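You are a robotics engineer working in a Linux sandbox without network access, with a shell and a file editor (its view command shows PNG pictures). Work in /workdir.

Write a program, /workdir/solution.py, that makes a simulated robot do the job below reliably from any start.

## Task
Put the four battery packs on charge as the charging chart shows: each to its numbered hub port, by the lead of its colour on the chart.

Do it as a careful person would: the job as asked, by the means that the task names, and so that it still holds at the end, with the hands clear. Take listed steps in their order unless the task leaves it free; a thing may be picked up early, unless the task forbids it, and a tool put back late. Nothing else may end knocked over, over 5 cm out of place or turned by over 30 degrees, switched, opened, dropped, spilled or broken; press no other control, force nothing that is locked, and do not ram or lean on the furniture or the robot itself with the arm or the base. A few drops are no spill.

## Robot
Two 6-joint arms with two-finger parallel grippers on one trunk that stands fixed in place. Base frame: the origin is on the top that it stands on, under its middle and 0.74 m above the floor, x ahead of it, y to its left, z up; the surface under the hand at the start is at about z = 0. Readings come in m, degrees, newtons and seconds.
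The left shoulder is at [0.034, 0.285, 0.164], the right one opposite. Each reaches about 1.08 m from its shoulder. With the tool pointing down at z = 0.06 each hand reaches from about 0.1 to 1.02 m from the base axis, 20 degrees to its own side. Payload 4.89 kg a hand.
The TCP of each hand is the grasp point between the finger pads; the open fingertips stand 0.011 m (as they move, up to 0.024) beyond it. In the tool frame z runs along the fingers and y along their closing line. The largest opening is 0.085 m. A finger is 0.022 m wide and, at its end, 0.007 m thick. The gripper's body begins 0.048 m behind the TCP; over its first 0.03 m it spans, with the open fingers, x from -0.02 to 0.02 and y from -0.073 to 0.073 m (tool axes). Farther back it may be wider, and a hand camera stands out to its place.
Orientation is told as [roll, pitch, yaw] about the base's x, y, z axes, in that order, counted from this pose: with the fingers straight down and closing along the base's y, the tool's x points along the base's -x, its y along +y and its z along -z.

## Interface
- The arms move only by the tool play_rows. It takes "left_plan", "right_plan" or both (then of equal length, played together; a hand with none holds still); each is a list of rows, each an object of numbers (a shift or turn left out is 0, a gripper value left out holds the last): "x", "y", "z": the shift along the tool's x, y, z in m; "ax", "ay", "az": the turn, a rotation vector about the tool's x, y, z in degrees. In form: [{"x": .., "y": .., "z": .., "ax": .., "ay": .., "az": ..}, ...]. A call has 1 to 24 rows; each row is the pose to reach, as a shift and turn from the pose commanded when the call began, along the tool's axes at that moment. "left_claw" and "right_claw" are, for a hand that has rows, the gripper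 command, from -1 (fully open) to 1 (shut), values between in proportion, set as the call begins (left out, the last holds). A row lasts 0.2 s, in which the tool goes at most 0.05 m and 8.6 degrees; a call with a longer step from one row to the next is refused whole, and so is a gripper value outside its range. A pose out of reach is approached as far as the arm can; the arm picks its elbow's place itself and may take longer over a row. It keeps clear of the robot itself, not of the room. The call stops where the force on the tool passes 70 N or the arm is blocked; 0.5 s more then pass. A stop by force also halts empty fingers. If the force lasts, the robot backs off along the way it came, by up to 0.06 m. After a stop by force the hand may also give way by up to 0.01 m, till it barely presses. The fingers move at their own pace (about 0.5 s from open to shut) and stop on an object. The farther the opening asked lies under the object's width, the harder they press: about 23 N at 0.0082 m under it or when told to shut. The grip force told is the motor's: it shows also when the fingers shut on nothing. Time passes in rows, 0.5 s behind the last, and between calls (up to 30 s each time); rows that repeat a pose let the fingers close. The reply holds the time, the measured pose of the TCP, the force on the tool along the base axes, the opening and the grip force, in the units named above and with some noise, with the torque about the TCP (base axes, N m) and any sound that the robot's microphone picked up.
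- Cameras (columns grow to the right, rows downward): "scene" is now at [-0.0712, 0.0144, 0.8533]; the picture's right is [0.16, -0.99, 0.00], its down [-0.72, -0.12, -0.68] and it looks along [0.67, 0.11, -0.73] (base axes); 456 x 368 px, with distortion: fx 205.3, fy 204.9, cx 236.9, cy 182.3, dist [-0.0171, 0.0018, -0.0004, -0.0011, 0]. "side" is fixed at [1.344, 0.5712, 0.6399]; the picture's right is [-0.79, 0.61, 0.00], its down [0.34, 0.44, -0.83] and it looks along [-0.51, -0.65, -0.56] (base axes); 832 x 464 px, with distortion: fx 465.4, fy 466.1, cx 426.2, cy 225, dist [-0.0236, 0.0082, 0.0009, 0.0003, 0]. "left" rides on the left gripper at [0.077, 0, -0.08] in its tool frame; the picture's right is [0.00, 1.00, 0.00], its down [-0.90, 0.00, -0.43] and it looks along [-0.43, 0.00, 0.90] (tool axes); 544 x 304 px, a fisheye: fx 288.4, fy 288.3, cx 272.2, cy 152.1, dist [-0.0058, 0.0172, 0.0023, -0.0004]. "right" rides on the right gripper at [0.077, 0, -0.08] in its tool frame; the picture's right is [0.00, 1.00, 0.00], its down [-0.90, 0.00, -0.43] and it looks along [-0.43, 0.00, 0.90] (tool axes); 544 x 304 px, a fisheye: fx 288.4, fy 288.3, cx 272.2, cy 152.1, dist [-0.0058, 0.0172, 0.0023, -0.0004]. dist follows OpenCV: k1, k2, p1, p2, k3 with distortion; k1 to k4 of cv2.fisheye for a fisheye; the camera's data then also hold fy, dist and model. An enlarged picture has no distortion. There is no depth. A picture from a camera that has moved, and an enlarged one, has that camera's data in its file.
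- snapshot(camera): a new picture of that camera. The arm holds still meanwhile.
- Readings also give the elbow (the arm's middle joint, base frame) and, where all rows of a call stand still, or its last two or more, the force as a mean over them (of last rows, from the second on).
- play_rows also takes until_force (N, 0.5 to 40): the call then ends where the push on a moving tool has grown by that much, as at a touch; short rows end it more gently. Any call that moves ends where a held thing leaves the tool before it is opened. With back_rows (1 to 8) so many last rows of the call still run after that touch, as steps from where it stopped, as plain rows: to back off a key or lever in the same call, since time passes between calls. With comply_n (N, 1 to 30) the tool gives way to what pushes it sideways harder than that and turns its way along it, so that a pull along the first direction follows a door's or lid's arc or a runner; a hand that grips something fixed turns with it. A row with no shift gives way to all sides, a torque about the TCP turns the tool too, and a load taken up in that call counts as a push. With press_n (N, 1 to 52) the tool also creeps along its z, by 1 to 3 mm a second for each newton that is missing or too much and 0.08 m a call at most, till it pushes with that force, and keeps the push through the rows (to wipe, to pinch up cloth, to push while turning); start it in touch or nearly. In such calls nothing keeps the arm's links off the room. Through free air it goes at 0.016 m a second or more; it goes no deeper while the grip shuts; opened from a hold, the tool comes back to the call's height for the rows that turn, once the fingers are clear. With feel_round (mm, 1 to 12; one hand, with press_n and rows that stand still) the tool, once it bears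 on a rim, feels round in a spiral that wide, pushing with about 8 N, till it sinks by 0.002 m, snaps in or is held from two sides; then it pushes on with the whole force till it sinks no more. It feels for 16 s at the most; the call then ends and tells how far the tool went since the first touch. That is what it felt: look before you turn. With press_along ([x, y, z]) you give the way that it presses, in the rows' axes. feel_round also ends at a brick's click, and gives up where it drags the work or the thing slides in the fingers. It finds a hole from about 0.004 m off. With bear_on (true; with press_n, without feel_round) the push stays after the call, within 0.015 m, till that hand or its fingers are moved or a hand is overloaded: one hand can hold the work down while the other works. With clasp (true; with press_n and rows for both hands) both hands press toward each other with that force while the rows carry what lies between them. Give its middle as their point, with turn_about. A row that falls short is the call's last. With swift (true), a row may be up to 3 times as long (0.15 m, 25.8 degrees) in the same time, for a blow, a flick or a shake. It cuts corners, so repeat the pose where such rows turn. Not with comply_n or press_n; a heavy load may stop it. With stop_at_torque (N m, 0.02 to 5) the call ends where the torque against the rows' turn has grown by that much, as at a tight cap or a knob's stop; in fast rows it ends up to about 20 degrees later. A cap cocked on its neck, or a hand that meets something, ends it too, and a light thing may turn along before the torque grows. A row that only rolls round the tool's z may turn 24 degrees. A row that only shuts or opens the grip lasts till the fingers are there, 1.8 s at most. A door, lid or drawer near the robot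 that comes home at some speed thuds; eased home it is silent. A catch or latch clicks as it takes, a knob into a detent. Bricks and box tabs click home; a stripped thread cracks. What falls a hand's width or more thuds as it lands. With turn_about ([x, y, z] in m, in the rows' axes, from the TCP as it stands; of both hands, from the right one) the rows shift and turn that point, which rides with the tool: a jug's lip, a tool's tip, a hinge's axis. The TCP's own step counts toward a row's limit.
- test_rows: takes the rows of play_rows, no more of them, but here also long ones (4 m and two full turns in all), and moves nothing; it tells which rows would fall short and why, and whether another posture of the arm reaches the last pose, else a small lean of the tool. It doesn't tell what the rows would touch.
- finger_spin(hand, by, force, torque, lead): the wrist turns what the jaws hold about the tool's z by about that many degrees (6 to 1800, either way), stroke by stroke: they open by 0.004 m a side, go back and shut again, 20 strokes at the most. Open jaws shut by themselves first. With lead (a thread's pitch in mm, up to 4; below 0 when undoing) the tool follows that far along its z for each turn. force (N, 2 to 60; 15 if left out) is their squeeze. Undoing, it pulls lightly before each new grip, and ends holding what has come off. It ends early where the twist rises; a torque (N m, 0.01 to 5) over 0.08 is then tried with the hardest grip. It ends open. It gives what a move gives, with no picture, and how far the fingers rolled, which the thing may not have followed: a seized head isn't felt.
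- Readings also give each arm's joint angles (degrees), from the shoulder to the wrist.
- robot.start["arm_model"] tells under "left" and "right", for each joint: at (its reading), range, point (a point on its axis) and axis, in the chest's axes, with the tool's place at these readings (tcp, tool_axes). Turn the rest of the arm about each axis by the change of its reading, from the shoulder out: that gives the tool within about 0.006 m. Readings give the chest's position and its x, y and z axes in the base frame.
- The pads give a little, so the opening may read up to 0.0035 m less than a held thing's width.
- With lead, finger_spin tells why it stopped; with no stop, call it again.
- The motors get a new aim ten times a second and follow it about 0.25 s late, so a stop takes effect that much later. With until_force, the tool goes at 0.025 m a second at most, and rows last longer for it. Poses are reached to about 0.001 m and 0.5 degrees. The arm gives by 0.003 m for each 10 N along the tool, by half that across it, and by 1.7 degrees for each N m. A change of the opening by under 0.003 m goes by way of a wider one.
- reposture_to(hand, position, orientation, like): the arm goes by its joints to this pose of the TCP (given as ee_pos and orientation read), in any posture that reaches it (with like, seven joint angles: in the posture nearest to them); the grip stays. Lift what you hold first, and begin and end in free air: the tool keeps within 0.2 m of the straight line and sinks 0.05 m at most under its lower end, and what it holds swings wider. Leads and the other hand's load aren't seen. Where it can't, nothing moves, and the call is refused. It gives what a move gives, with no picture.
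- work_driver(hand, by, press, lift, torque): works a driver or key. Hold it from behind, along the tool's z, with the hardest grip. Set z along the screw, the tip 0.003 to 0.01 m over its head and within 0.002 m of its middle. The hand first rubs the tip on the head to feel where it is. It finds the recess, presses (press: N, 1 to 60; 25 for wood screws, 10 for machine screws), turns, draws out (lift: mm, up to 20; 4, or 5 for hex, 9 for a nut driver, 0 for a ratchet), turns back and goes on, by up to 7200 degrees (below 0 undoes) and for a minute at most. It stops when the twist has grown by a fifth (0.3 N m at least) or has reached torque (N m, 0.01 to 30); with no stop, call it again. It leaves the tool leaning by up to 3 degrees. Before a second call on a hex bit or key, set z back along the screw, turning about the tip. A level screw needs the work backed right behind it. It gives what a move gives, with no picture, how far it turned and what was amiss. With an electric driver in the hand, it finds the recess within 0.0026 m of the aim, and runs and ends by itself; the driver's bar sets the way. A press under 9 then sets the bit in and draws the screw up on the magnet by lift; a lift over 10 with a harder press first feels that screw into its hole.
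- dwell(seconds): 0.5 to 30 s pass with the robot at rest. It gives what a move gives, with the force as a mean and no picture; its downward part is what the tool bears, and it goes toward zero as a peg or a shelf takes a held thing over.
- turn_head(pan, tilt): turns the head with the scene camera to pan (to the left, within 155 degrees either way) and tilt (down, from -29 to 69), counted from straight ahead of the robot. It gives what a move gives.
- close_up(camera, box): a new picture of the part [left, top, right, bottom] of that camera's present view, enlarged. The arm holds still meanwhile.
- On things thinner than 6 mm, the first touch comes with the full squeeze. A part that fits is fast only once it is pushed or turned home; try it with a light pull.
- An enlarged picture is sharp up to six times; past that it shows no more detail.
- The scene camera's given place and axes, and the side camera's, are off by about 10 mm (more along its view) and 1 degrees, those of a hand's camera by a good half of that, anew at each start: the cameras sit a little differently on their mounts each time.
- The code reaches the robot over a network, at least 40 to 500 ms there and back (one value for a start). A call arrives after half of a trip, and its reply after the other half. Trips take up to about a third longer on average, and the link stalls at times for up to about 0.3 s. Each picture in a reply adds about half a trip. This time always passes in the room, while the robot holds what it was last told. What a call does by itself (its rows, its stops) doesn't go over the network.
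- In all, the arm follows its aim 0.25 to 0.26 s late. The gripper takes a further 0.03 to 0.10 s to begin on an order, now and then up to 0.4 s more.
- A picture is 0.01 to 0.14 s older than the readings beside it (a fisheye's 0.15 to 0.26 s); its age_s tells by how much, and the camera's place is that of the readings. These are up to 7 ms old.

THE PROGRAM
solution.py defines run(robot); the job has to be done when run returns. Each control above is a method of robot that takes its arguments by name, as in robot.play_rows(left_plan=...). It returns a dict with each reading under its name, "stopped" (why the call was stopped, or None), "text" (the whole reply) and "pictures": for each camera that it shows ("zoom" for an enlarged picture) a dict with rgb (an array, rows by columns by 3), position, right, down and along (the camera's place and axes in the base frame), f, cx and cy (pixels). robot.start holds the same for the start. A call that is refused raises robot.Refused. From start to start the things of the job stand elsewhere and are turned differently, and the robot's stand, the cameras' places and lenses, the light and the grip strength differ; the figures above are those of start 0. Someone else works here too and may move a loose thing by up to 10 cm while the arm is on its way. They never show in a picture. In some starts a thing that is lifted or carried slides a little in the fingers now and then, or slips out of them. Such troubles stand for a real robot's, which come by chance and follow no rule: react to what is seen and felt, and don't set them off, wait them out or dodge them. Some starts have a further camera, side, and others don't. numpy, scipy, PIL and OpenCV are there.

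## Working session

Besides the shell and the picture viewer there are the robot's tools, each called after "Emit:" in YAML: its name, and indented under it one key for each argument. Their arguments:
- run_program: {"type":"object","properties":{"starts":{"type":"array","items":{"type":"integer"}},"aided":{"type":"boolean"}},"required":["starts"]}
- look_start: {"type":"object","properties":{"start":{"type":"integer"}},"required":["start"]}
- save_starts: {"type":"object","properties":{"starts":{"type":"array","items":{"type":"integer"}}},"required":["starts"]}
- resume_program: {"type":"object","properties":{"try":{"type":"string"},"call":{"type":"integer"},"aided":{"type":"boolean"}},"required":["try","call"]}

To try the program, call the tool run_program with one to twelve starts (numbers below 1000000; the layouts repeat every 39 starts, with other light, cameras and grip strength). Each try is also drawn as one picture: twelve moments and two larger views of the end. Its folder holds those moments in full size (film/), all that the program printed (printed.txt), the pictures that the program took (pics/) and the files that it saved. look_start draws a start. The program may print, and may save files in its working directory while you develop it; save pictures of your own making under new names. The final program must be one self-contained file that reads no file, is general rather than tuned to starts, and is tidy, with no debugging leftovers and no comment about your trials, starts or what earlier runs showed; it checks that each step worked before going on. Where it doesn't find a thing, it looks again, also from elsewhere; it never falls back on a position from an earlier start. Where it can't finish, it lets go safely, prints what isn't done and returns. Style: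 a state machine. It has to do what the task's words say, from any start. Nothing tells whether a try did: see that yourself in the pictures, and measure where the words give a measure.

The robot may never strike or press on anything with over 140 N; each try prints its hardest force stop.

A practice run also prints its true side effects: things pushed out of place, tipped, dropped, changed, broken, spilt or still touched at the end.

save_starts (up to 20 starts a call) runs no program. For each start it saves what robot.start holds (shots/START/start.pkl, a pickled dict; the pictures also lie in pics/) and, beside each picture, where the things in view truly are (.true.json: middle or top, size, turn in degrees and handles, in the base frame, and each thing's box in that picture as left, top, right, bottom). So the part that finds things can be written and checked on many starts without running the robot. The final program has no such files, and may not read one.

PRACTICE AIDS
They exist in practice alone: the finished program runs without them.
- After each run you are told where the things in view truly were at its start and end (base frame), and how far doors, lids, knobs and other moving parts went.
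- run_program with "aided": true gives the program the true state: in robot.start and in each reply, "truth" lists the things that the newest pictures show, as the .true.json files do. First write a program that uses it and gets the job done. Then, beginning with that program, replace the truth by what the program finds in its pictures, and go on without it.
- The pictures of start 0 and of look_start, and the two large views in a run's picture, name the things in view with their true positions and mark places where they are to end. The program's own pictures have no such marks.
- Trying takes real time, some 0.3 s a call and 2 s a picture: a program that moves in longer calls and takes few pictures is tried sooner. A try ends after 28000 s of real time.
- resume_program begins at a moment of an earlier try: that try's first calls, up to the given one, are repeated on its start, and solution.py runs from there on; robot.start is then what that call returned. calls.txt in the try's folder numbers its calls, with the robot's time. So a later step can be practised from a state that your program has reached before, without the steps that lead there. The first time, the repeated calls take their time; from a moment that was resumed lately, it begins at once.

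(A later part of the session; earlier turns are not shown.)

```bash
cd /workdir && wc -l src/*.py dev/hook.py && cat src/a_base.py
```

```text
  231 src/a_base.py
   49 src/b_glyphs.py
  100 src/c_labels.py
  227 src/d_things.py
  499 src/e_job.py
   58 dev/hook.py
 1164 total
"""Puts the battery packs on charge as the charging chart shows.

Lengths are in metres and angles in degrees, in the robot's base frame. The table is z = 0.
"""
from collections import Counter
from dataclasses import dataclass

import cv2
import numpy as np
from scipy.optimize import least_squares, minimize
from scipy.spatial.transform import Rotation

X, Y, Z = np.eye(3)
FINGERS_DOWN = np.diag([-1.0, 1.0, -1.0])


class Trouble(Exception):
    """A step did not work out."""


# ---------------------------------------------------------------- geometry

def turn(axes, angles):
    return Rotation.from_euler(axes, angles, degrees=True).as_matrix()


def heading(yaw):
    return turn("z", yaw) @ X


def tool_axes(yaw=0.0, tilt=0.0):
    """Fingers down and closing across the heading, their tips leaning along it by tilt."""
    return turn("z", yaw) @ turn("y", -tilt) @ FINGERS_DOWN


def tool_yaw(axes):
    return np.degrees(np.arctan2(-axes[0, 1], axes[1, 1]))


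def wrap(angle):
    return (angle + 180.0) % 360.0 - 180.0


def at_height(point, z):
    return np.array([point[0], point[1], z])


def segment_distance(points, a, b):
    share = np.clip((points - a) @ (b - a) / max((b - a) @ (b - a), 1e-12), 0.0, 1.0)
    return np.linalg.norm(points - a - share[..., None] * (b - a), axis=-1)


# ---------------------------------------------------------------- cameras

CAMERA_PLACE = np.array([0.077, 0.0, -0.08])
CAMERA_AXES = turn("y", -25.5) @ np.array([Y, -X, Z]).T


@dataclass
class View:
    """A picture of a hand camera, with the tool's pose and the correction of the camera's mount."""
    picture: dict
    tcp: np.ndarray
    axes: np.ndarray
    mount: np.ndarray

    def camera(self):
        axes = self.axes @ CAMERA_AXES
        place = self.tcp + self.axes @ CAMERA_PLACE + axes @ self.mount[:3]
        return place, axes @ Rotation.from_rotvec(self.mount[3:]).as_matrix()

    def project(self, points):
        place, axes = self.camera()
        x, y, z = np.moveaxis((points - place) @ axes, -1, 0)
        lens = self.picture
        if lens.get("model") == "fisheye":
            radius = np.maximum(np.hypot(x, y), 1e-9)
            angle = np.arctan2(radius, z)
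            scale = angle * np.polyval([*lens["dist"][::-1], 1.0], angle ** 2) / radius
        else:
            scale = 1.0 / np.maximum(z, 1e-6)
        return np.stack([x * scale * lens["f"] + lens["cx"],
                         y * scale * lens.get("fy", lens["f"]) + lens["cy"]], axis=-1)

    def sample(self, points):
        """The colours seen at a grid of points; black outside the picture."""
        pixels = self.project(points).astype(np.float32)
        return cv2.remap(self.picture["rgb"].astype(np.float32), pixels, None, cv2.INTER_LINEAR)

    def slide_to_height(self, point, z):
        """The point at height z that lies on the same line of sight."""
        place = self.camera()[0]
        return place + (point - place) * (z - place[2]) / (point[2] - place[2])


def grid(centre, rows, columns, step, down=X, right=Y):
    """The points of a flat patch, rows by columns in size, as the pixels of a picture."""
    a, b = ((np.arange(n) - (n - 1) / 2) * step for n in (round(rows / step), round(columns / step)))
    return centre + a[:, None, None] * down + b[None, :, None] * right


# ---------------------------------------------------------------- arms

ROW_SHIFT, ROW_TURN, MOST_ROWS = 0.04, 8.0, 24
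JOINTS = [0, 1, 3, 4, 5, 6]
SHOULDER_RADIUS, UPPER_ARM_RADIUS, ELBOW_RADIUS, FOREARM_RADIUS = 0.082, 0.052, 0.058, 0.042


class Link:
    """The robot, with its newest readings."""

    def __init__(self, robot):
        self.robot = robot
        self.readings = robot.start

    def call(self, control, **arguments):
        try:
            reply = getattr(self.robot, control)(**arguments)
        except self.robot.Refused as refusal:
            raise Trouble(f"{control} was refused: {refusal}") from refusal
        if "left_ee_pos" in reply:
            self.readings = reply
        return reply


class Arm:
    def __init__(self, link, name):
        self.link, self.name = link, name
        self.side = 1 if name == "left" else -1
        self.mount = np.zeros(6)
        start = link.robot.start
        model, chest = start["arm_model"][name], np.array(start["chest position"])
        self.rest = np.radians(model["at"])[JOINTS]
        self.limits = np.radians(model["range"])[JOINTS]
        self.pivots = np.array(model["point"])[JOINTS] + chest
        self.hinges = np.array(model["axis"])[JOINTS]
        self.hinges /= np.linalg.norm(self.hinges, axis=1, keepdims=True)
        self.rest_tcp, self.rest_axes = model["tcp"] + chest, np.array(model["tool_axes"]).T

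    def reading(self, what):
        return np.array(self.link.readings[f"{self.name}_{what}"])

    @property
    def tcp(self):
        return self.reading("ee_pos")

    @property
    def axes(self):
        return turn("xyz", self.reading("orientation")) @ FINGERS_DOWN

    @property
    def gap(self):
        return float(self.reading("finger_gap"))

    def forward(self, angles):
        """The tool's place and axes, and each joint's pivot and hinge, at these joint angles."""
        rotation, shift, pivots, hinges = np.eye(3), np.zeros(3), [], []
        steps = Rotation.from_rotvec(self.hinges * (angles - self.rest)[:, None]).as_matrix()
        for pivot, hinge, step in zip(self.pivots, self.hinges, steps):
            pivots.append(rotation @ pivot + shift)
            hinges.append(rotation @ hinge)
            shift = shift + rotation @ (pivot - step @ pivot)
            rotation = rotation @ step
        return rotation @ self.rest_tcp + shift, rotation @ self.rest_axes, np.array(pivots), np.array(hinges)

    def clearance(self, tcp, axes, obstacles):
        """The room between the arm's links and the obstacle points; far below zero if out of reach."""
        angles = self.rest.copy()
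        angles[-1] += self.side * np.radians(tool_yaw(axes) - tool_yaw(self.rest_axes))
        for _ in range(60):
            place, rotation, pivots, hinges = self.forward(angles)
            error = np.r_[tcp - place, 0.3 * Rotation.from_matrix(axes @ rotation.T).as_rotvec()]
            if np.linalg.norm(error) < 3e-4:
                break
            jacobian = np.vstack([np.cross(hinges, place - pivots).T, 0.3 * hinges.T])
            step = jacobian.T @ np.linalg.solve(jacobian @ jacobian.T + 1e-4 * np.eye(6), error)
            angles = np.clip(angles + step * min(1.0, 0.3 / np.abs(step).max()), *self.limits.T)
        else:
            return -1.0
        shoulder, elbow, wrist = pivots[1:4]
        upper_end = elbow + hinges[1] * ((shoulder - elbow) @ hinges[1])
        links = [(shoulder, shoulder, SHOULDER_RADIUS), (shoulder, upper_end, UPPER_ARM_RADIUS),
                 (upper_end, elbow, ELBOW_RADIUS), (elbow, wrist, FOREARM_RADIUS)]
        return min(segment_distance(obstacles, a, b).min() - radius for a, b, radius in links)

    def play(self, rows, **options):
        plan = [dict(zip(("x", "y", "z", "ax", "ay", "az"), map(float, row))) for row in rows]
        return self.link.call("play_rows", **{f"{self.name}_plan": plan}, **options)

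    def move(self, tcp, axes=None, pace=ROW_SHIFT):
        """Goes straight to a pose, by pace a row."""
        axes = self.axes if axes is None else axes
        while True:
            shift = self.axes.T @ (tcp - self.tcp)
            spin = Rotation.from_matrix(self.axes.T @ axes).as_rotvec(degrees=True)
            count = int(np.ceil(max(np.linalg.norm(shift) / pace, np.linalg.norm(spin) / ROW_TURN, 1)))
            reply = self.play([np.r_[shift, spin] * (i + 1) / count for i in range(min(count, MOST_ROWS))])
            if reply["stopped"]:
                raise Trouble(reply["stopped"])
            if count <= MOST_ROWS:
                return

    def settle(self, tcp, axes, within=0.0006):
        """Goes to a pose and corrects it while it is measurably off."""
        for _ in range(4):
            self.move(tcp, axes, pace=0.02)
            if np.linalg.norm(self.tcp - tcp) < within:
                return

    def push(self, shift, force, pace=0.002):
        """Goes by shift until the push has grown by force; gives the reply."""
        count = int(np.clip(np.ceil(np.linalg.norm(shift) / pace), 1, MOST_ROWS))
        return self.play([self.axes.T @ shift * (i + 1) / count for i in range(count)], until_force=force)

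    def grip(self, gap):
        claw = float(np.clip(1.0 - gap / 0.0425, -1.0, 1.0))
        self.play([np.zeros(3)], **{f"{self.name}_claw": claw})

    def look(self, at=None, span=0.1):
        """A picture of the hand's camera; with at, an enlarged one of span around that point."""
        self.link.call("dwell", seconds=0.5)
        wide = View(self.link.robot.start["pictures"][self.name], self.tcp, self.axes, self.mount)
        if at is None:
            picture = self.link.call("snapshot", camera=self.name)["pictures"][self.name]
        else:
            size = np.array(wide.picture["rgb"].shape[1::-1])
            side = min(round(span * wide.picture["f"] / np.linalg.norm(at - wide.camera()[0])), size.min())
            corner = np.clip(np.round(wide.project(at) - side / 2), 0, size - side)
            box = [int(value) for value in (*corner, *(corner + side))]
            picture = self.link.call("close_up", camera=self.name, box=box)["pictures"]["zoom"]
        return View(picture, wide.tcp, wide.axes, self.mount)
```

```bash
cd /workdir && cat src/e_job.py
```

```text
# ---------------------------------------------------------------- the job

MARGIN = 0.008            # between an arm and a stand
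PAD_REACH = 0.022         # from the TCP to the axis of a plug held by the fingertips
TOUCH_HEIGHT = 0.0255     # of the TCP with the fingertips on the table
FINGER_LENGTH, FINGER_THICKNESS, FINGER_PLAY = 0.022, 0.007, 0.005
CORD_WIDTH = 0.004
CARRY_HEIGHT, HOVER_HEIGHT, OVERVIEW_HEIGHT = 0.05, 0.115, 0.28
INSERT_TILTS, FETCH_TILTS = (10, 12, 5, 0), (10, 20, 0, 28, -10)
MOST_YAW = 135
SEATING_FORCE = 16
MOST_TRIES, MOST_TROUBLES = 7, 30


@dataclass
class Grip:
    """Where and how the fingers take a lead; direct if the plug can go in as it is then held."""
    point: np.ndarray
    yaw: float
    tilt: float
    width: float
    direct: bool

    @property
    def axes(self):
        return tool_axes(self.yaw, self.tilt)

    @property
    def tcp(self):
        return self.point - PAD_REACH * self.axes[:, 2]


class Job:
    """A state machine: each state is a method that gives the next state."""

    def __init__(self, robot):
        self.link = Link(robot)
        self.arm, self.other = Arm(self.link, "right"), Arm(self.link, "left")
        self.leaflet = self.leaflet_home = self.chart = self.hub = None
        self.labels, self.facing, self.plan = {}, 0.0, {}
        self.seated, self.tries = set(), Counter()
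        self.loose, self.table = [], []
        self.plug = self.grip = self.offset = None
        self.troubles = self.idle_turns = 0

    def run(self):
        state = self.look_for_leaflet
        while state:
            try:
                state = state()
            except Trouble as trouble:
                print(f"{state.__name__}: {trouble}")
                self.troubles += 1
                state = self.recover if self.troubles < MOST_TROUBLES + 5 else None
        self.report()

    # ------------------------------------------------------------ places

    def obstacles(self, leaflet=None):
        stands = [stand for stand in (leaflet or self.leaflet, self.chart) if stand]
        return np.vstack([-Z, *(stand.points() for stand in stands)])

    def leaflet_aside(self, arm):
        """Where the leaflet is out of this arm's way."""
        if self.leaflet_home:
            return Stand(np.array([self.leaflet_home.top[0] + 0.045, -0.085 * arm.side, STAND_TOP]), 180.0)

    def reaches(self, arm, tcp, axes):
        return arm.clearance(tcp, axes, self.obstacles(self.leaflet_aside(arm))) > MARGIN

    def go(self, tcp, axes, pace=ROW_SHIFT):
        if self.arm.clearance(tcp, axes, self.obstacles()) < MARGIN / 2:
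            raise Trouble(f"the {self.arm.name} arm has no room at {np.round(tcp, 2)}")
        self.arm.move(tcp, axes, pace)

    def views(self, poses, **framing):
        """The views from those poses, given as (tcp, yaw, tilt), at which the arm has room."""
        for tcp, yaw, tilt in poses:
            if self.arm.clearance(np.array(tcp), tool_axes(yaw, tilt), self.obstacles()) > MARGIN:
                self.arm.move(np.array(tcp), tool_axes(yaw, tilt))
                yield self.arm.look(**framing)

    def park(self, arm):
        if arm.tcp[2] < 0.2:
            arm.move(at_height(arm.tcp, 0.2))
        if arm.tcp[0] < 0.65:
            arm.move(at_height(arm.tcp, max(arm.tcp[2], 0.4)))
        arm.move(np.array([0.56, 0.27 * arm.side, 0.4]), tool_axes())

    def swap_arms(self):
        self.park(self.arm)
        self.arm, self.other = self.other, self.arm

    @property
    def face(self):
        """The x of the hub's face."""
        return self.hub[0] + DIGIT_SETBACK

    def seat(self, colour, kind):
        """Where the middle of this plug is when it is home: the large one in the hub, the small in the pack."""
        letter, digit = self.plan[colour]
        label, setback = (digit, DIGIT_SETBACK) if kind is LARGE else (letter, LETTER_SETBACK)
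        place = self.labels[self.arm.name].get(label, self.labels[self.other.name].get(label))
        return at_height(place + heading(self.facing) * (setback + kind.body[0] / 2 + 0.0005), SOCKET_HEIGHT)

    def unseated(self):
        return [(colour, kind) for colour in self.plan for kind in (LARGE, SMALL) if (colour, kind) not in self.seated]

    # ------------------------------------------------------------ the survey

    def leaflet_views(self):
        x, y = self.leaflet.top[:2] if self.leaflet else (0.24, -0.03)
        return self.views(((x + 0.015, y + aside * self.arm.side, 0.47), 0, -20) for aside in (0.02, 0.09, -0.05))

    def look_for_leaflet(self):
        """The leaflet stands between the shoulders, where a far reach would bring an upper arm down on it."""
        self.park(self.other)
        self.park(self.arm)
        self.arm.grip(0.085)
        self.leaflet = next(filter(None, map(find_leaflet, self.leaflet_views())), None)
        return self.look_for_station

    def look_for_station(self):
        hub, packs = None, {}
        self.park(self.arm)
        for view in self.views(((x, y, 0.28), 0, 0) for x in (0.62, 0.72) for y in (-0.12, 0.04, -0.27)):
            hub = find_hub(view) if hub is None else hub
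            if hub is not None:
                packs = {**find_packs(view, hub), **packs}
            if len(packs) == len(LETTERS):
                break
        else:
            raise Trouble("the hub and the four packs were not all found")
        self.hub = hub
        self.labels["first look"] = {**packs, **{digit: hub + port_offset(digit) * Y for digit in DIGITS}}
        return self.calibrate_hand

    def calibrate_hand(self):
        x, y = self.hub[:2] + 0.004 * self.troubles
        side = self.arm.side
        poses = [((x + ahead, y + aside * side, z), yaw * side, tilt) for ahead, aside, z, yaw, tilt in (
            (-0.05, 0.04, 0.16, 0, 10), (-0.01, 0.10, 0.16, 0, -15), (0.0, 0.02, 0.17, -80, 0),
            (0.0, 0.08, 0.17, -160, 0), (-0.03, 0.22, 0.15, 0, 0), (0.0, 0.16, 0.17, 80, 0))]
        views = list(self.views(poses))
        self.arm.move(self.arm.tcp + 0.05 * Z, tool_axes())
        self.arm.mount, self.facing, self.labels[self.arm.name] = calibrate(views, self.labels["first look"])
        self.hub = np.mean([self.labels[self.arm.name][digit] for digit in DIGITS], axis=0)
        if not self.plan:
            return self.read_plan
        self.swap_arms()
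        return self.make_room if self.arm.name in self.labels else self.calibrate_hand

    def read_plan(self):
        guess = Stand(at_height(self.hub - 0.3 * X, STAND_TOP), 0.0)
        x, y = self.hub[:2]
        for view in self.views(((x + ahead, y + aside, 0.28), 0, tilt) for ahead, aside, tilt in (
                (-0.13, -0.02, -35), (-0.14, 0.04, -30), (-0.12, -0.10, -38), (-0.16, -0.02, -30))):
            reading = read_chart(view, guess)
            if reading:
                self.chart, self.plan = reading
                print("chart:", ", ".join(f"pack {letter} by the {colour} lead to port {digit}"
                                          for colour, (letter, digit) in self.plan.items()))
                self.swap_arms()
                return self.calibrate_hand
        raise Trouble("the chart could not be read")

    # ------------------------------------------------------------ the leaflet

    def locate_leaflet(self):
        leaflet = next(filter(None, map(find_leaflet, self.leaflet_views())), None)
        if leaflet is None:
            raise Trouble("the leaflet was not found again")
        self.leaflet = leaflet

    def slide_leaflet(self, goal):
        """Slides the leaflet by its top edge till it is seen at the goal."""
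        arm = self.arm

        def pose(stand, depth):
            axes = turn("z", stand.yaw - 180) @ turn("y", STAND_LEAN) @ tool_axes(-90 * arm.side)
            return stand.top + depth * axes[:, 2], axes

        for _ in range(4):
            if np.linalg.norm(self.leaflet.top - goal.top) < 0.012 and abs(wrap(self.leaflet.yaw - goal.yaw)) < 5:
                return
            arm.move(*pose(self.leaflet, -0.09))
            arm.move(*pose(self.leaflet, 0.012), pace=0.02)
            for gap in (0.025, 0.012, 0.0):
                arm.grip(gap)
            if arm.gap > 0.001:
                corner = Stand(np.array([max(goal.top[0], self.leaflet.top[0]), 0.0, STAND_TOP]), goal.yaw)
                corner.top[1] = min((self.leaflet, goal), key=lambda stand: stand.top[0]).top[1]
                for stand in (corner, goal):
                    arm.move(*pose(stand, 0.012), pace=0.012)
                    self.leaflet = stand
            arm.grip(0.085)
            arm.move(arm.tcp - 0.1 * arm.axes[:, 2])
            self.locate_leaflet()
        raise Trouble("the leaflet did not slide to its place")

    def make_room(self):
        if self.leaflet:
            self.park(self.arm)
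            self.arm.grip(0.085)
            self.locate_leaflet()
            self.leaflet_home = self.leaflet_home or self.leaflet
            self.slide_leaflet(self.leaflet_aside(self.arm))
            self.park(self.arm)
        return self.overview

    # ------------------------------------------------------------ finding the next plug

    def in_socket(self, views, colour, kind):
        """The plug if the views show it in line with its socket, home or not."""
        seat = self.seat(colour, kind)
        fits = [fit_plug(view, colour, seat) for view in views if abs(view.tcp[1] - seat[1]) < 0.33]
        fits = [plug for plug in fits if plug.match > 0.6]
        misses = np.array([(plug.middle - seat) @ turn("z", self.facing) for plug in fits])
        if fits and np.abs(misses[:, 1]).max() < 0.004 and np.abs(misses[:, 0]).max() < 0.012:
            return Plug(colour, kind, seat + heading(self.facing) * misses[:, 0].mean(), self.facing)

    def overview(self):
        """Looks over this arm's side and the middle: what is home, and where the loose plugs lie."""
        self.arm.grip(0.085)
        shift = 0.03 * (self.idle_turns // 2)
        views = list(self.views(((self.face + 0.075, self.hub[1] + (aside + shift) * self.arm.side,
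                                  OVERVIEW_HEIGHT + shift), 0, 0) for aside in (0.26, -0.02)))
        self.table = [Patch(view, np.array([self.face + 0.155, view.tcp[1], 0.0045]), 0.33, 0.62, 0.001)
                      for view in views]
        self.loose, sockets = [], []
        for colour in self.plan:
            for kind in (LARGE, SMALL):
                seat = self.seat(colour, kind)
                if self.tries[colour, kind] and min(abs(view.tcp[1] - seat[1]) for view in views) < 0.2:
                    plug = self.in_socket(views, colour, kind)
                    if plug is None or np.linalg.norm(plug.middle - seat) > 0.003:
                        self.seated.discard((colour, kind))
                    if plug and plug.key not in self.seated:
                        self.loose.append(plug)
            self.loose += self.find_loose(colour)
        return self.choose

    def find_loose(self, colour):
        """The plugs of this colour that lie on the table."""
        taken = self.seated | {plug.key for plug in self.loose}
        kinds = [kind for kind in (LARGE, SMALL) if (colour, kind) not in taken]
        spots = sorted(((abs(spot[1] - patch.view.tcp[1]), patch.view, spot) for patch in self.table
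                        for spot in patch.lumps(colour)), key=lambda entry: entry[0])
        plugs = []
        for _, view, spot in spots if kinds else []:
            known = [plug.middle for plug in plugs] + [view.slide_to_height(self.seat(*key), spot[2])
                                                       for key in taken if key[0] == colour]
            if all(np.linalg.norm(spot - place) > 0.016 for place in known):
                plugs += [plug for plug in [fit_plug(view, colour, spot)] if plug.match > 0.55]
        plugs = sorted(plugs, key=lambda plug: -plug.match)[:len(kinds)]
        if len(plugs) == len(kinds):
            for plug, kind in zip(sorted(plugs, key=lambda plug: -plug.largeness), kinds):
                plug.kind = kind
        return plugs

    def direct_grip(self, arm, plug):
        """A grip by which this arm can take the plug and put it in, or None."""
        hold, width = plug.kind.hold, plug.kind.body[1]
        for tilt in INSERT_TILTS if abs(plug.yaw) < MOST_YAW else ():
            grip = Grip(plug.middle + heading(plug.yaw) * hold, plug.yaw, tilt, width, True)
            entry = Grip(self.seat(*plug.key) + heading(self.facing) * (hold + 0.02), self.facing, tilt, width, True)
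            if all(self.reaches(arm, pose.tcp, pose.axes) for pose in (grip, entry)):
                return grip

    def fetching_grip(self, arm, point, yaw, width):
        """Any grip by which this arm can take hold of a lead there, or None."""
        for angle in sorted((wrap(yaw), wrap(yaw + 180)), key=abs):
            for tilt in FETCH_TILTS if abs(angle) < MOST_YAW else ():
                grip = Grip(point, angle, tilt, width, False)
                if self.reaches(arm, grip.tcp, grip.axes):
                    return grip

    def is_mine(self, plug):
        """Whether this arm can put the plug in, or can fetch it where the other cannot put it in either."""
        return bool(self.direct_grip(self.arm, plug) or (
            not self.direct_grip(self.other, plug) and self.fetching_grip(self.arm, plug.middle, plug.yaw, 0.0)))

    def drawback(self, plug):
        order = [("green", LARGE), ("blue", LARGE), ("red", LARGE), ("red", SMALL), ("green", SMALL),
                 ("blue", SMALL), ("yellow", SMALL), ("yellow", LARGE)]
        return order.index(plug.key) + 2.5 * self.tries[plug.key]

    def choose(self):
        plugs = sorted((plug for plug in self.loose if self.tries[plug.key] < MOST_TRIES), key=self.drawback)
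        self.plug = next(filter(self.is_mine, plugs), None)
        if self.plug:
            self.idle_turns = 0
            return self.inspect
        self.idle_turns += 1
        if not self.unseated() or self.idle_turns > 4:
            return self.tidy_up
        self.swap_arms()
        return self.make_room

    def inspect(self):
        """Looks closely at the chosen plug, and picks a grip with room for the fingers."""
        plug = self.plug
        self.tries[plug.key] += 1
        if plug.middle[2] > 0.02:
            self.grip = self.direct_grip(self.arm, plug)
            return self.grasp
        centre = plug.middle + heading(plug.yaw) * 0.025
        poses = (((max(plug.middle[0] - back, self.face + 0.07), plug.middle[1], HOVER_HEIGHT), 0, tilt)
                 for back, tilt in ((0.01, 0), (0.02, 10), (0.04, 20)))
        for view in self.views(poses, at=centre, span=0.17):
            patch = Patch(view, centre, 0.17, 0.17, 0.0005)
            fits = [fit_plug(view, plug.colour, spot) for spot in patch.lumps(plug.colour)
                    if np.linalg.norm(spot - plug.middle) < 0.025]
            fits = [fit for fit in fits if fit.match > 0.6]
            if fits:
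                break
        else:
            raise Trouble(f"the {plug} is not where it was seen")
        self.plug = max(fits, key=lambda fit: fit.match)
        if (plug.colour, self.plug.kind) in self.seated:
            self.plug.kind = plug.kind
        self.grip = self.free_grip(patch, self.plug)
        return self.grasp

    def free_grip(self, patch, plug):
        """The direct grip if the plug lies clear; else the nearest grip along the lead with room for the fingers."""
        body, tip = plug.kind.body, plug.kind.tip
        others = patch.coloured(0.4) & ~patch.near(patch.outline(plug), 0.002)
        others |= (patch.points[..., 0] < self.face + 0.003) & (np.abs(patch.points[..., 1] - self.hub[1]) < 0.36)

        def clutter(point, yaw, width):
            along, across = np.abs(patch.local(point, yaw))
            under = ((along < FINGER_LENGTH / 2 + 0.002) & (across > width / 2 + 0.0025)
                     & (across < width / 2 + FINGER_PLAY + FINGER_THICKNESS + 0.001))
            return (others & under).sum() * patch.step ** 2

        along, across = patch.local(plug.middle, plug.yaw)
        nose = (along < 0) & (along > -body[0] / 2 - tip[0]) & (np.abs(across) < body[1] / 2 + 0.002)
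        crossed = (others & nose).sum() * patch.step ** 2 > 8e-6
        grip = self.direct_grip(self.arm, plug)
        if grip and not crossed and plug.match > 0.8 and clutter(grip.point, grip.yaw, grip.width) < 8e-6:
            return grip
        holds = [(plug.middle + heading(plug.yaw) * back, plug.yaw, body[1]) for back in (plug.kind.hold, 0.015, -0.006)]
        holds += [(at_height(point, CORD_WIDTH / 2), yaw, CORD_WIDTH) for point, yaw in patch.follow_cord(plug, 0.07)
                  if np.linalg.norm(point - plug.middle) > 0.028]
        for hold in sorted(holds, key=lambda hold: max(clutter(*hold), 8e-6)):
            grip = self.fetching_grip(self.arm, *hold)
            if grip:
                return grip
        raise Trouble(f"the {plug} is out of reach")

    # ------------------------------------------------------------ moving a plug

    def check_held(self):
        if abs(self.arm.gap - self.grip.width) > 0.002 or self.arm.reading("finger_force") < 5:
            raise Trouble(f"the fingers do not hold the {self.plug} squarely (gap {self.arm.gap:.4f})")

    def grasp(self):
        arm, grip, plug = self.arm, self.grip, self.plug
        arm.grip(grip.width + 2 * FINGER_PLAY)
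        self.go(at_height(grip.tcp, 0.09), grip.axes)
        if plug.middle[2] > 0.02:
            arm.settle(grip.tcp, grip.axes)
        else:
            arm.settle(at_height(grip.tcp, TOUCH_HEIGHT + 0.016), grip.axes, 0.001)
            arm.push(-0.02 * Z, 3)
            if grip.width > CORD_WIDTH:
                arm.move(arm.tcp + 0.001 * Z)
        arm.grip(0.0)
        middle = at_height(plug.middle, max(plug.middle[2] * (plug.middle[2] > 0.02), plug.kind.body[2] / 2))
        self.offset = (middle - arm.tcp) @ turn("z", grip.yaw)
        if not grip.direct:
            return self.shift
        self.offset[1] = 0.0
        self.check_held()
        return self.insert if plug.middle[2] > 0.02 else self.carry

    def holding(self, middle, yaw):
        """The tool's pose that puts the held plug's middle there, with the tool at this yaw."""
        return middle - turn("z", yaw) @ self.offset, tool_axes(yaw, self.grip.tilt)

    def carry(self):
        arm, plug = self.arm, self.plug
        before = self.seat(*plug.key) + heading(self.facing) * (plug.kind.tip[0] + 0.012)
        tcp, axes = self.holding(at_height(before, CARRY_HEIGHT), self.facing)
        arm.move(np.array([max(arm.tcp[0], tcp[0]), arm.tcp[1], tcp[2]]), pace=0.015)
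        self.check_held()
        self.go(tcp, axes, pace=0.02)
        self.check_held()
        return self.insert

    def insert(self):
        arm, plug = self.arm, self.plug
        seat, out = self.seat(*plug.key), heading(self.facing)
        gap = plug.kind.tip[0] + 0.005
        if plug.middle[2] < 0.02:
            arm.settle(*self.holding(seat + out * gap, self.facing))
        reply = arm.push(-out * (gap + 0.005), SEATING_FORCE)
        short = (arm.tcp - self.holding(seat, self.facing)[0]) @ out
        if "snap" not in reply["text"] and short > 0.001:
            raise Trouble(f"the {plug} stopped {short * 1000:.0f} mm short")
        self.seated.add(plug.key)
        return self.release

    def release(self):
        self.offset = None
        self.arm.grip(self.arm.gap + 0.008)
        self.arm.move(self.arm.tcp - 0.02 * self.arm.axes[:, 2], pace=0.01)
        self.arm.move(at_height(self.arm.tcp, HOVER_HEIGHT))
        return self.overview

    def free_places(self):
        """Places in front of the sockets for the held plug, those clear of other leads and near its way first."""
        plug = self.plug
        wanted = plug.middle[1] + np.clip(self.seat(*plug.key)[1] - plug.middle[1], -0.06, 0.06)
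        clutter = np.vstack([-Z, *(patch.points[patch.maps[colour] > 0.35] for patch in self.table
                                   for colour in COLOURS if colour != plug.colour)])[::3]
        clutter = np.vstack([clutter, *(other.middle for other in self.loose if other.colour == plug.colour
                                        and np.linalg.norm(other.middle - plug.middle) > 0.02)])
        places = grid(np.array([self.face + 0.08, wanted, plug.kind.body[2] / 2]), 0.08, 0.3, 0.01).reshape(-1, 3)

        def merit(place):
            room = segment_distance(clutter, place - 0.018 * X, place + 0.018 * X).min()
            return min(room, 0.035) - 0.08 * abs(place[1] - wanted) - 0.02 * abs(place[0] - self.face - 0.08)

        return sorted(places, key=merit, reverse=True)

    def shift(self):
        """Moves a plug that cannot go in as it is held to a clear place, its tip toward the sockets."""
        arm, plug, grip = self.arm, self.plug, self.grip
        if arm.gap < 0.002:
            raise Trouble(f"the fingers missed the {plug}")
        yaw = np.clip(grip.yaw + wrap(self.facing - plug.yaw), -100, 100)
        for place in self.free_places()[:60]:
            tcp, axes = self.holding(place, yaw)
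            laid = Plug(plug.colour, plug.kind, place, self.facing)
            if self.reaches(arm, tcp, axes) and (self.direct_grip(arm, laid) or self.direct_grip(self.other, laid)):
                break
        else:
            raise Trouble(f"there is no place to lay the {plug}")
        drawn = arm.tcp + heading(plug.yaw) * 0.035 + 0.004 * Z
        if drawn[0] > self.face + 0.04 and self.reaches(arm, drawn, arm.axes) and arm.tcp[0] < self.face + 0.16:
            arm.move(drawn, pace=0.01)
        arm.move(arm.tcp + 0.03 * Z, pace=0.015)
        self.go(tcp + 0.03 * Z, axes, pace=0.02)
        return self.lay_down

    def lay_down(self):
        self.arm.move(at_height(self.arm.tcp, min(self.arm.tcp[2], TOUCH_HEIGHT + 0.015)), pace=0.015)
        self.arm.push(-0.02 * Z, 3)
        return self.release

    # ------------------------------------------------------------ trouble, and the end

    def recover(self):
        """Lets go of what is held, gets clear, and takes the job up again where it can."""
        arm, holding = self.arm, self.offset is not None
        self.offset = None
        if holding and arm.tcp[2] > TOUCH_HEIGHT + 0.008:
            arm.push(X * np.clip(self.face + 0.06 - arm.tcp[0], 0.001, 0.045), 20)
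            self.lay_down()
        arm.grip(arm.gap + 0.01)
        arm.move(arm.tcp - 0.02 * arm.axes[:, 2], pace=0.01)
        arm.move(arm.tcp + 0.07 * Z if arm.tcp[2] < 0.35 else arm.tcp)
        if self.troubles >= (MOST_TROUBLES if self.leaflet_home or self.tries else 4):
            return self.tidy_up
        if self.hub is None:
            return self.look_for_leaflet
        if self.arm.name not in self.labels or self.other.name not in self.labels:
            return self.calibrate_hand
        aside = self.leaflet_aside(arm)
        in_the_way = self.leaflet and (not aside or np.linalg.norm(self.leaflet.top - aside.top) > 0.015)
        return self.make_room if in_the_way or arm.tcp[0] < 0.6 else self.overview

    def tidy_up(self):
        self.park(self.arm)
        self.arm.grip(0.085)
        if self.leaflet_home:
            self.locate_leaflet()
            self.slide_leaflet(self.leaflet_home)
            self.park(self.arm)

    def report(self):
        if not self.plan:
            print("not done: no pack is on charge, since the station or its chart was not made out")
        for colour, kind in self.unseated():
            letter, digit = self.plan[colour]
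            print(f"not done: the {kind.name} {colour} plug is not in "
                  + (f"port {digit}" if kind is LARGE else f"pack {letter}"))
        if self.leaflet_home and np.linalg.norm(self.leaflet.top - self.leaflet_home.top) > 0.03:
            print("not done: the leaflet is not back in its place")
        if self.plan and not self.unseated():
            print("all four packs are on charge")


def run(robot):
    Job(robot).run()
```

```bash
cd /workdir && cat src/d_things.py dev/hook.py
```

```text
# ---------------------------------------------------------------- colours

COLOURS = ("red", "green", "blue", "yellow")
COLOURED = 0.5


def colour_maps(rgb):
    """For each lead colour, how strongly each pixel shows it against the grey around it; 1 is in full."""
    seen = rgb.max(axis=-1) > 0
    if not seen.any():
        raise Trouble("the place looked at is not in the picture")
    red, green, blue = np.moveaxis(rgb / np.maximum(np.median(rgb[seen], axis=0), 1.0), -1, 0)
    light = np.maximum(np.maximum(red, green), np.maximum(blue, 0.3))
    return {"red": (red - np.maximum(green, blue) - np.abs(green - blue)) / light / 0.68,
            "green": (green - np.maximum(red, blue)) / light / 0.40,
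            "blue": (blue - np.maximum(red, green)) / light / 0.47,
            "yellow": (np.minimum(red, green) - blue - np.abs(red - green) / 2) / light / 0.45}


# ---------------------------------------------------------------- the chart and the leaflet

STAND_WIDTH, STAND_TOP, STAND_LEAN = 0.42, 0.262, 30.0
STAND_LENGTH = STAND_TOP / np.cos(np.radians(STAND_LEAN))
CHART_ROWS, CHART_LABEL_SIDE, CHART_LABEL_RISE = (0.204, 0.153, 0.102, 0.051), 0.152, 0.006


@dataclass
class Stand:
    """A leaning board, by the middle of its top edge and the way that it faces."""
    top: np.ndarray
    yaw: float

    @property
    def right(self):
        return heading(self.yaw + 90)

    @property
    def down(self):
        return turn("z", self.yaw) @ turn("y", -STAND_LEAN) @ -Z

    def point(self, aside, up):
        """A point of the board, aside from its middle and up from its foot."""
        return self.top + np.multiply.outer(aside, self.right) + np.multiply.outer(STAND_LENGTH - up, self.down)

    def points(self):
        return self.point(*np.meshgrid(np.linspace(-0.5, 0.5, 29) * STAND_WIDTH,
                                       np.linspace(0, STAND_LENGTH, 16))).reshape(-1, 3)


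def find_leaflet(view):
    """The bright board that faces the robot, by the contrast along its outline, or None."""
    light = np.log(cv2.GaussianBlur(view.picture["rgb"].astype(np.float32).mean(axis=-1), (0, 0), 1.0) + 5.0)
    half, share = STAND_WIDTH / 2, np.linspace(0.05, 0.95, 8)

    def outline(board, inset):
        sides = [board.point(np.full(8, s * (half - inset)), share * STAND_LENGTH) for s in (-1, 1)]
        top = board.point(half * np.array([-0.95, -0.9, -0.85, -0.8, 0.8, 0.85, 0.9, 0.95]),
                          np.full(8, STAND_LENGTH - 2 * inset))
        return np.vstack([*sides, top])

    def contrast(tops, yaw):
        inside, outside = (cv2.remap(light, view.project(tops + outline(Stand(STAND_TOP * Z, yaw), inset))
                                     .astype(np.float32), None, cv2.INTER_LINEAR, borderMode=cv2.BORDER_REPLICATE)
                           for inset in (0.006, -0.006))
        return np.minimum(inside - outside, 0.4).mean(axis=-1) + 0.05 * (inside - outside).mean(axis=-1)

    best, middle, yaw = 0.0, at_height(view.camera()[0], 0.0), 180.0
    for rows, columns, step, turns in ((0.24, 0.5, 0.004, np.arange(-12, 13, 3)),
                                       (0.016, 0.016, 0.001, np.arange(-2, 2.1, 0.5))):
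        tops = grid(middle, rows, columns, step).reshape(-1, 1, 3)
        values = np.array([contrast(tops, angle) for angle in yaw + turns])
        which, where = np.unravel_index(np.argmax(values), values.shape)
        best, middle, yaw = values.max(), tops[where, 0], yaw + turns[which]
    return Stand(at_height(middle, STAND_TOP), yaw) if best > 0.2 else None


def read_chart(view, guess):
    """The chart's stand and its rows as {colour: (letter, digit)}, or None."""
    points = grid(guess.point(0.0, 0.14), 0.25, 0.72, 0.001, guess.down, guess.right)
    bars = []
    for colour, strength in colour_maps(view.sample(points)).items():
        _, parts, boxes, _ = cv2.connectedComponentsWithStats(np.uint8(strength > COLOURED))
        if len(boxes) < 2 or boxes[1:, cv2.CC_STAT_WIDTH].max() < 150:
            return None
        rows, columns = np.nonzero(parts == 1 + np.argmax(boxes[1:, cv2.CC_STAT_WIDTH]))
        ends = [points[rows[end], columns[end]].mean(axis=0)
                for end in (columns < columns.min() + 10, columns > columns.max() - 10)]
        bars.append((colour, ends))
    bars.sort(key=lambda bar: -bar[1][0][2])
    ends = np.array([[view.slide_to_height(end, guess.point(0.0, up)[2]) for end in bar[1]]
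                     for bar, up in zip(bars, CHART_ROWS)])
    along = (ends[:, 1] - ends[:, 0]).mean(axis=0)
    chart = Stand(STAND_TOP * Z, np.degrees(np.arctan2(-along[0], along[1])))
    chart.top = chart.top + ends.mean(axis=(0, 1)) - chart.point(0.0, np.mean(CHART_ROWS))

    def read(names, aside, up, scale):
        centre = chart.point(aside, up + CHART_LABEL_RISE)
        matches = sorted((max(label_map(view, name, centre, 0.03, 0.03, 0.001, scale * size, chart.down,
                                        chart.right)[0].max() for size in (0.9, 1.0, 1.1)), name) for name in names)
        return matches[-1][1] if matches[-1][0] > max(0.7, matches[-2][0] + 0.05) else None

    plan = {colour: (read(LETTERS, -CHART_LABEL_SIDE, up, 0.77), read(DIGITS, CHART_LABEL_SIDE, up, 1.1))
            for (colour, _), up in zip(bars, CHART_ROWS)}
    labels = {label for row in plan.values() for label in row}
    return (chart, plan) if None not in labels and len(labels) == 2 * len(plan) else None


# ---------------------------------------------------------------- plugs

@dataclass(frozen=True)
class PlugKind:
    """Sizes as length, width and height; hold is how far behind the body's middle it is held."""
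    name: str
    body: tuple
    tip: tuple
    hold: float


LARGE = PlugKind("large", (0.028, 0.016, 0.009), (0.0095, 0.012, 0.0045), 0.006)
SMALL = PlugKind("small", (0.026, 0.0125, 0.0085), (0.007, 0.0083, 0.0026), 0.004)
CORD = (0.014, 0.0045, 0.0045)
CUBE = np.array([(x, y, z) for z in (0.5, -0.5) for x in (-0.5, 0.5) for y in (-0.5, 0.5)])


@dataclass
class Plug:
    """A plug, by its body's middle and the heading from its tip to its cord."""
    colour: str
    kind: PlugKind
    middle: np.ndarray
    yaw: float
    match: float = 0.0
    largeness: float = 0.0

    def __str__(self):
        return f"{self.kind.name} {self.colour} plug"

    @property
    def key(self):
        return self.colour, self.kind

    def corners(self):
        """The corners of the cord's root, the body and the tip, the upper four of each first."""
        body, tip = self.kind.body, self.kind.tip
        boxes = [CUBE * CORD + X * (body[0] + CORD[0]) / 2, CUBE * body, CUBE * tip - X * (body[0] + tip[0]) / 2]
        return np.array(boxes) @ turn("z", self.yaw).T + self.middle


class Patch:
    """A level patch of a view, with its colour maps."""

    def __init__(self, view, centre, rows, columns, step):
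        self.view, self.step = view, step
        self.points = grid(centre, rows, columns, step)
        self.maps = colour_maps(view.sample(self.points))

    def outline(self, plug):
        """The pixels that the coloured parts of the plug would cover."""
        origin, place = self.points[0, 0], self.view.camera()[0]
        rays = plug.corners() - place
        pixels = (place + rays * (origin[2] - place[2]) / rays[..., 2:] - origin)[..., 1::-1] / self.step
        cord, body, tip = np.int32(np.round(pixels * 16))
        mask = np.zeros(self.points.shape[:2], np.uint8)
        for corners, value in ((cord, 1), (body, 1), (tip, 0), (body[:4], 1)):
            cv2.fillConvexPoly(mask, cv2.convexHull(np.ascontiguousarray(corners)), value, shift=4)
        return mask > 0

    def lumps(self, colour):
        """The middles of the spots of this colour that are thicker than a cord."""
        coloured = np.uint8(self.maps[colour] > COLOURED)
        thick = cv2.distanceTransform(coloured, cv2.DIST_L2, 5) * self.step > 0.0045
        count, parts = cv2.connectedComponents(np.uint8(thick))
        return [self.points[parts == i].mean(axis=0) for i in range(1, count)]

    def coloured(self, level=COLOURED):
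        return np.max(list(self.maps.values()), axis=0) > level

    def near(self, mask, distance):
        return cv2.distanceTransform(np.uint8(~mask), cv2.DIST_L2, 5) * self.step < distance

    def local(self, point, yaw):
        """How far each pixel lies from the point along the heading, and to its left."""
        return np.moveaxis(((self.points - point) @ turn("z", yaw))[..., :2], -1, 0)

    def follow_cord(self, plug, length):
        """Points of the plug's cord with its heading there, as far as it is seen."""
        shown = self.maps[plug.colour] > COLOURED
        point, yaw, trail = plug.middle + heading(plug.yaw) * 0.018, plug.yaw, []
        for _ in range(round(length / 0.006)):
            along, across = self.local(point + heading(yaw) * 0.006, yaw)
            here = shown & (np.abs(along) < 0.003) & (np.abs(across) < 0.005)
            aside = across[here].mean() if here.any() else 0.0
            point = point + heading(yaw) * 0.006 + heading(yaw + 90) * aside
            yaw += 0.6 * np.degrees(np.arctan2(aside, 0.006))
            if here.any():
                trail.append((point, yaw))
        return trail


def fit_plug(view, colour, near):
    """The plug of this colour whose outline fits best at near; match tells how well, up to 1."""
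    patch = Patch(view, near, 0.08, 0.08, 0.00025)
    strength = patch.maps[colour]
    worth = np.clip(4 * strength / max(np.percentile(strength, 97), 0.7) - 1.8, -1, 1)
    worth[patch.coloured() & (strength < COLOURED)] = 0

    def placed(kind, values):
        return Plug(colour, kind, near + np.array([*values[:2], 0.0]) / 1000, wrap(values[2]))

    def loss(values, kind):
        return -worth[patch.outline(placed(kind, values))].sum()

    fits = []
    for kind in (LARGE, SMALL):
        yaw = min(range(0, 180, 10), key=lambda angle: loss((0, 0, angle), kind))
        for begin in (np.array([0.0, 0.0, yaw]), np.array([0.0, 0.0, yaw + 180])):
            simplex = begin + np.vstack([np.zeros(3), np.diag([3.0, 3.0, 8.0])])
            fit = minimize(loss, begin, (kind,), "Nelder-Mead",
                           options={"initial_simplex": simplex, "xatol": 0.1, "fatol": np.inf})
            fits.append((fit.fun, placed(kind, fit.x)))
    plug = min(fits, key=lambda fit: fit[0])[1]
    plug.largeness = min(fit[0] for fit in fits[:2]) / min(fits[2][0], fits[3][0], -1.0)
    mask, shown = patch.outline(plug), worth > 0
    plug.match = (shown & mask).sum() / max(((shown & patch.near(mask, 0.003)) | (mask & (worth < 0))).sum(), 1)
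    return plug


# ======== practice only ========
import pickle, time, traceback
np.set_printoptions(precision=4, suppress=True, linewidth=200)
_LOG = open('log.txt', 'w'); _KNOWN = {}; _N = [0]; _STATE = ['']; _VIEWS = {}
def log(*a): print(*a, file=_LOG, flush=True)
_print = print
def print(*a, **k):
    _print(*a, **k)
    if 'file' not in k: log('>>', *a)
_call = Link.call
def call(self, control, **k):
    r = _call(self, control, **k); _N[0] += 1
    for t in r.get('truth', []): _KNOWN[t['name']] = t
    x = [l for l in r['text'].split('\n') if 'heard' in l or 'leant' in l or 'felt' in l or 'feel' in l]
    if x or (r.get('stopped') and 'as much as was asked' not in r['stopped']): log('      !', _N[0], control, r.get('stopped'), x)
    return r
Link.call = call
_look = Arm.look
def look(self, **k):
    v = _look(self, **k)
    tag = '%03d_%s' % (_N[0], _STATE[0])
    _VIEWS[tag] = dict(picture=v.picture, tcp=v.tcp, axes=v.axes, mount=v.mount, truth={k: t for k, t in _KNOWN.items()})
    return v
Arm.look = look
_push = Arm.push
def push(self, shift, force, **k):
    p = self.tcp; r = _push(self, shift, force, **k)
    log('      push', _N[0], shift * 1000, force, 'from', p, 'went', (self.tcp - p) * 1000, 'F', self.reading('wrist_force'), bool(r['stopped']), 'gap', self.gap)
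    return r
Arm.push = push
def _truth(plug):
    t = _KNOWN.get(str(plug))
    if not t: return ''
    yaw = t['yaw'] - 90; c = np.array(t['centre']) + heading(yaw) * (plug.kind.tip[0] - 0.008) / 2
    return 'true %s yaw %.0f tilt %s z %s' % (c, yaw, t['tilt'], t['foot_top_z'])
def _trace(name):
    f = getattr(Job, name)
    def g(self):
        _STATE[0] = name; t0 = time.process_time()
        log('[%d t=%.0f] %s %s' % (_N[0], self.link.readings['time_s'], name, self.arm.name))
        r = f(self)
        if name == 'overview': log('      loose', ['%s%s %.3f %.3f %.0f m%.2f' % (p.colour[0], p.kind.name[0].upper(), *p.middle[:2], p.yaw, p.match) for p in self.loose], 'seated', sorted(c[0] + k.name[0].upper() for c, k in self.seated))
        if name == 'inspect': log('      %s %s yaw %.1f m%.2f' % (self.plug, self.plug.middle, self.plug.yaw, self.plug.match), _truth(self.plug), self.grip)
        if name == 'grasp': log('      gap', self.arm.gap, self.arm.reading('finger_force'), 'offset', self.offset)
        if name in ('grasp', 'carry') and HELD_LOOKS: _STATE[0] = name + '_held'; self.arm.look(at=self.arm.tcp + 0.022 * self.arm.axes[:, 2], span=0.06); log('      ', _truth(self.plug), 'tcp', self.arm.tcp, 'F', self.arm.reading('wrist_force'))
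        if name in ('make_room', 'tidy_up', 'look_for_leaflet'): log('      ', self.leaflet)
        if name == 'calibrate_hand': log('      ', self.hub, self.facing, self.arm.mount, self.other.mount)
        return r
    g.__name__ = name; setattr(Job, name, g)
HELD_LOOKS = True
for _n in 'look_for_leaflet look_for_station calibrate_hand read_plan make_room overview choose inspect grasp carry insert release shift lay_down recover tidy_up'.split():
    if hasattr(Job, _n): _trace(_n)
def run(robot):
    try: Job(robot).run()
    except Exception: log(traceback.format_exc()); raise
    finally: pickle.dump(_VIEWS, open('views.pkl', 'wb'))
```

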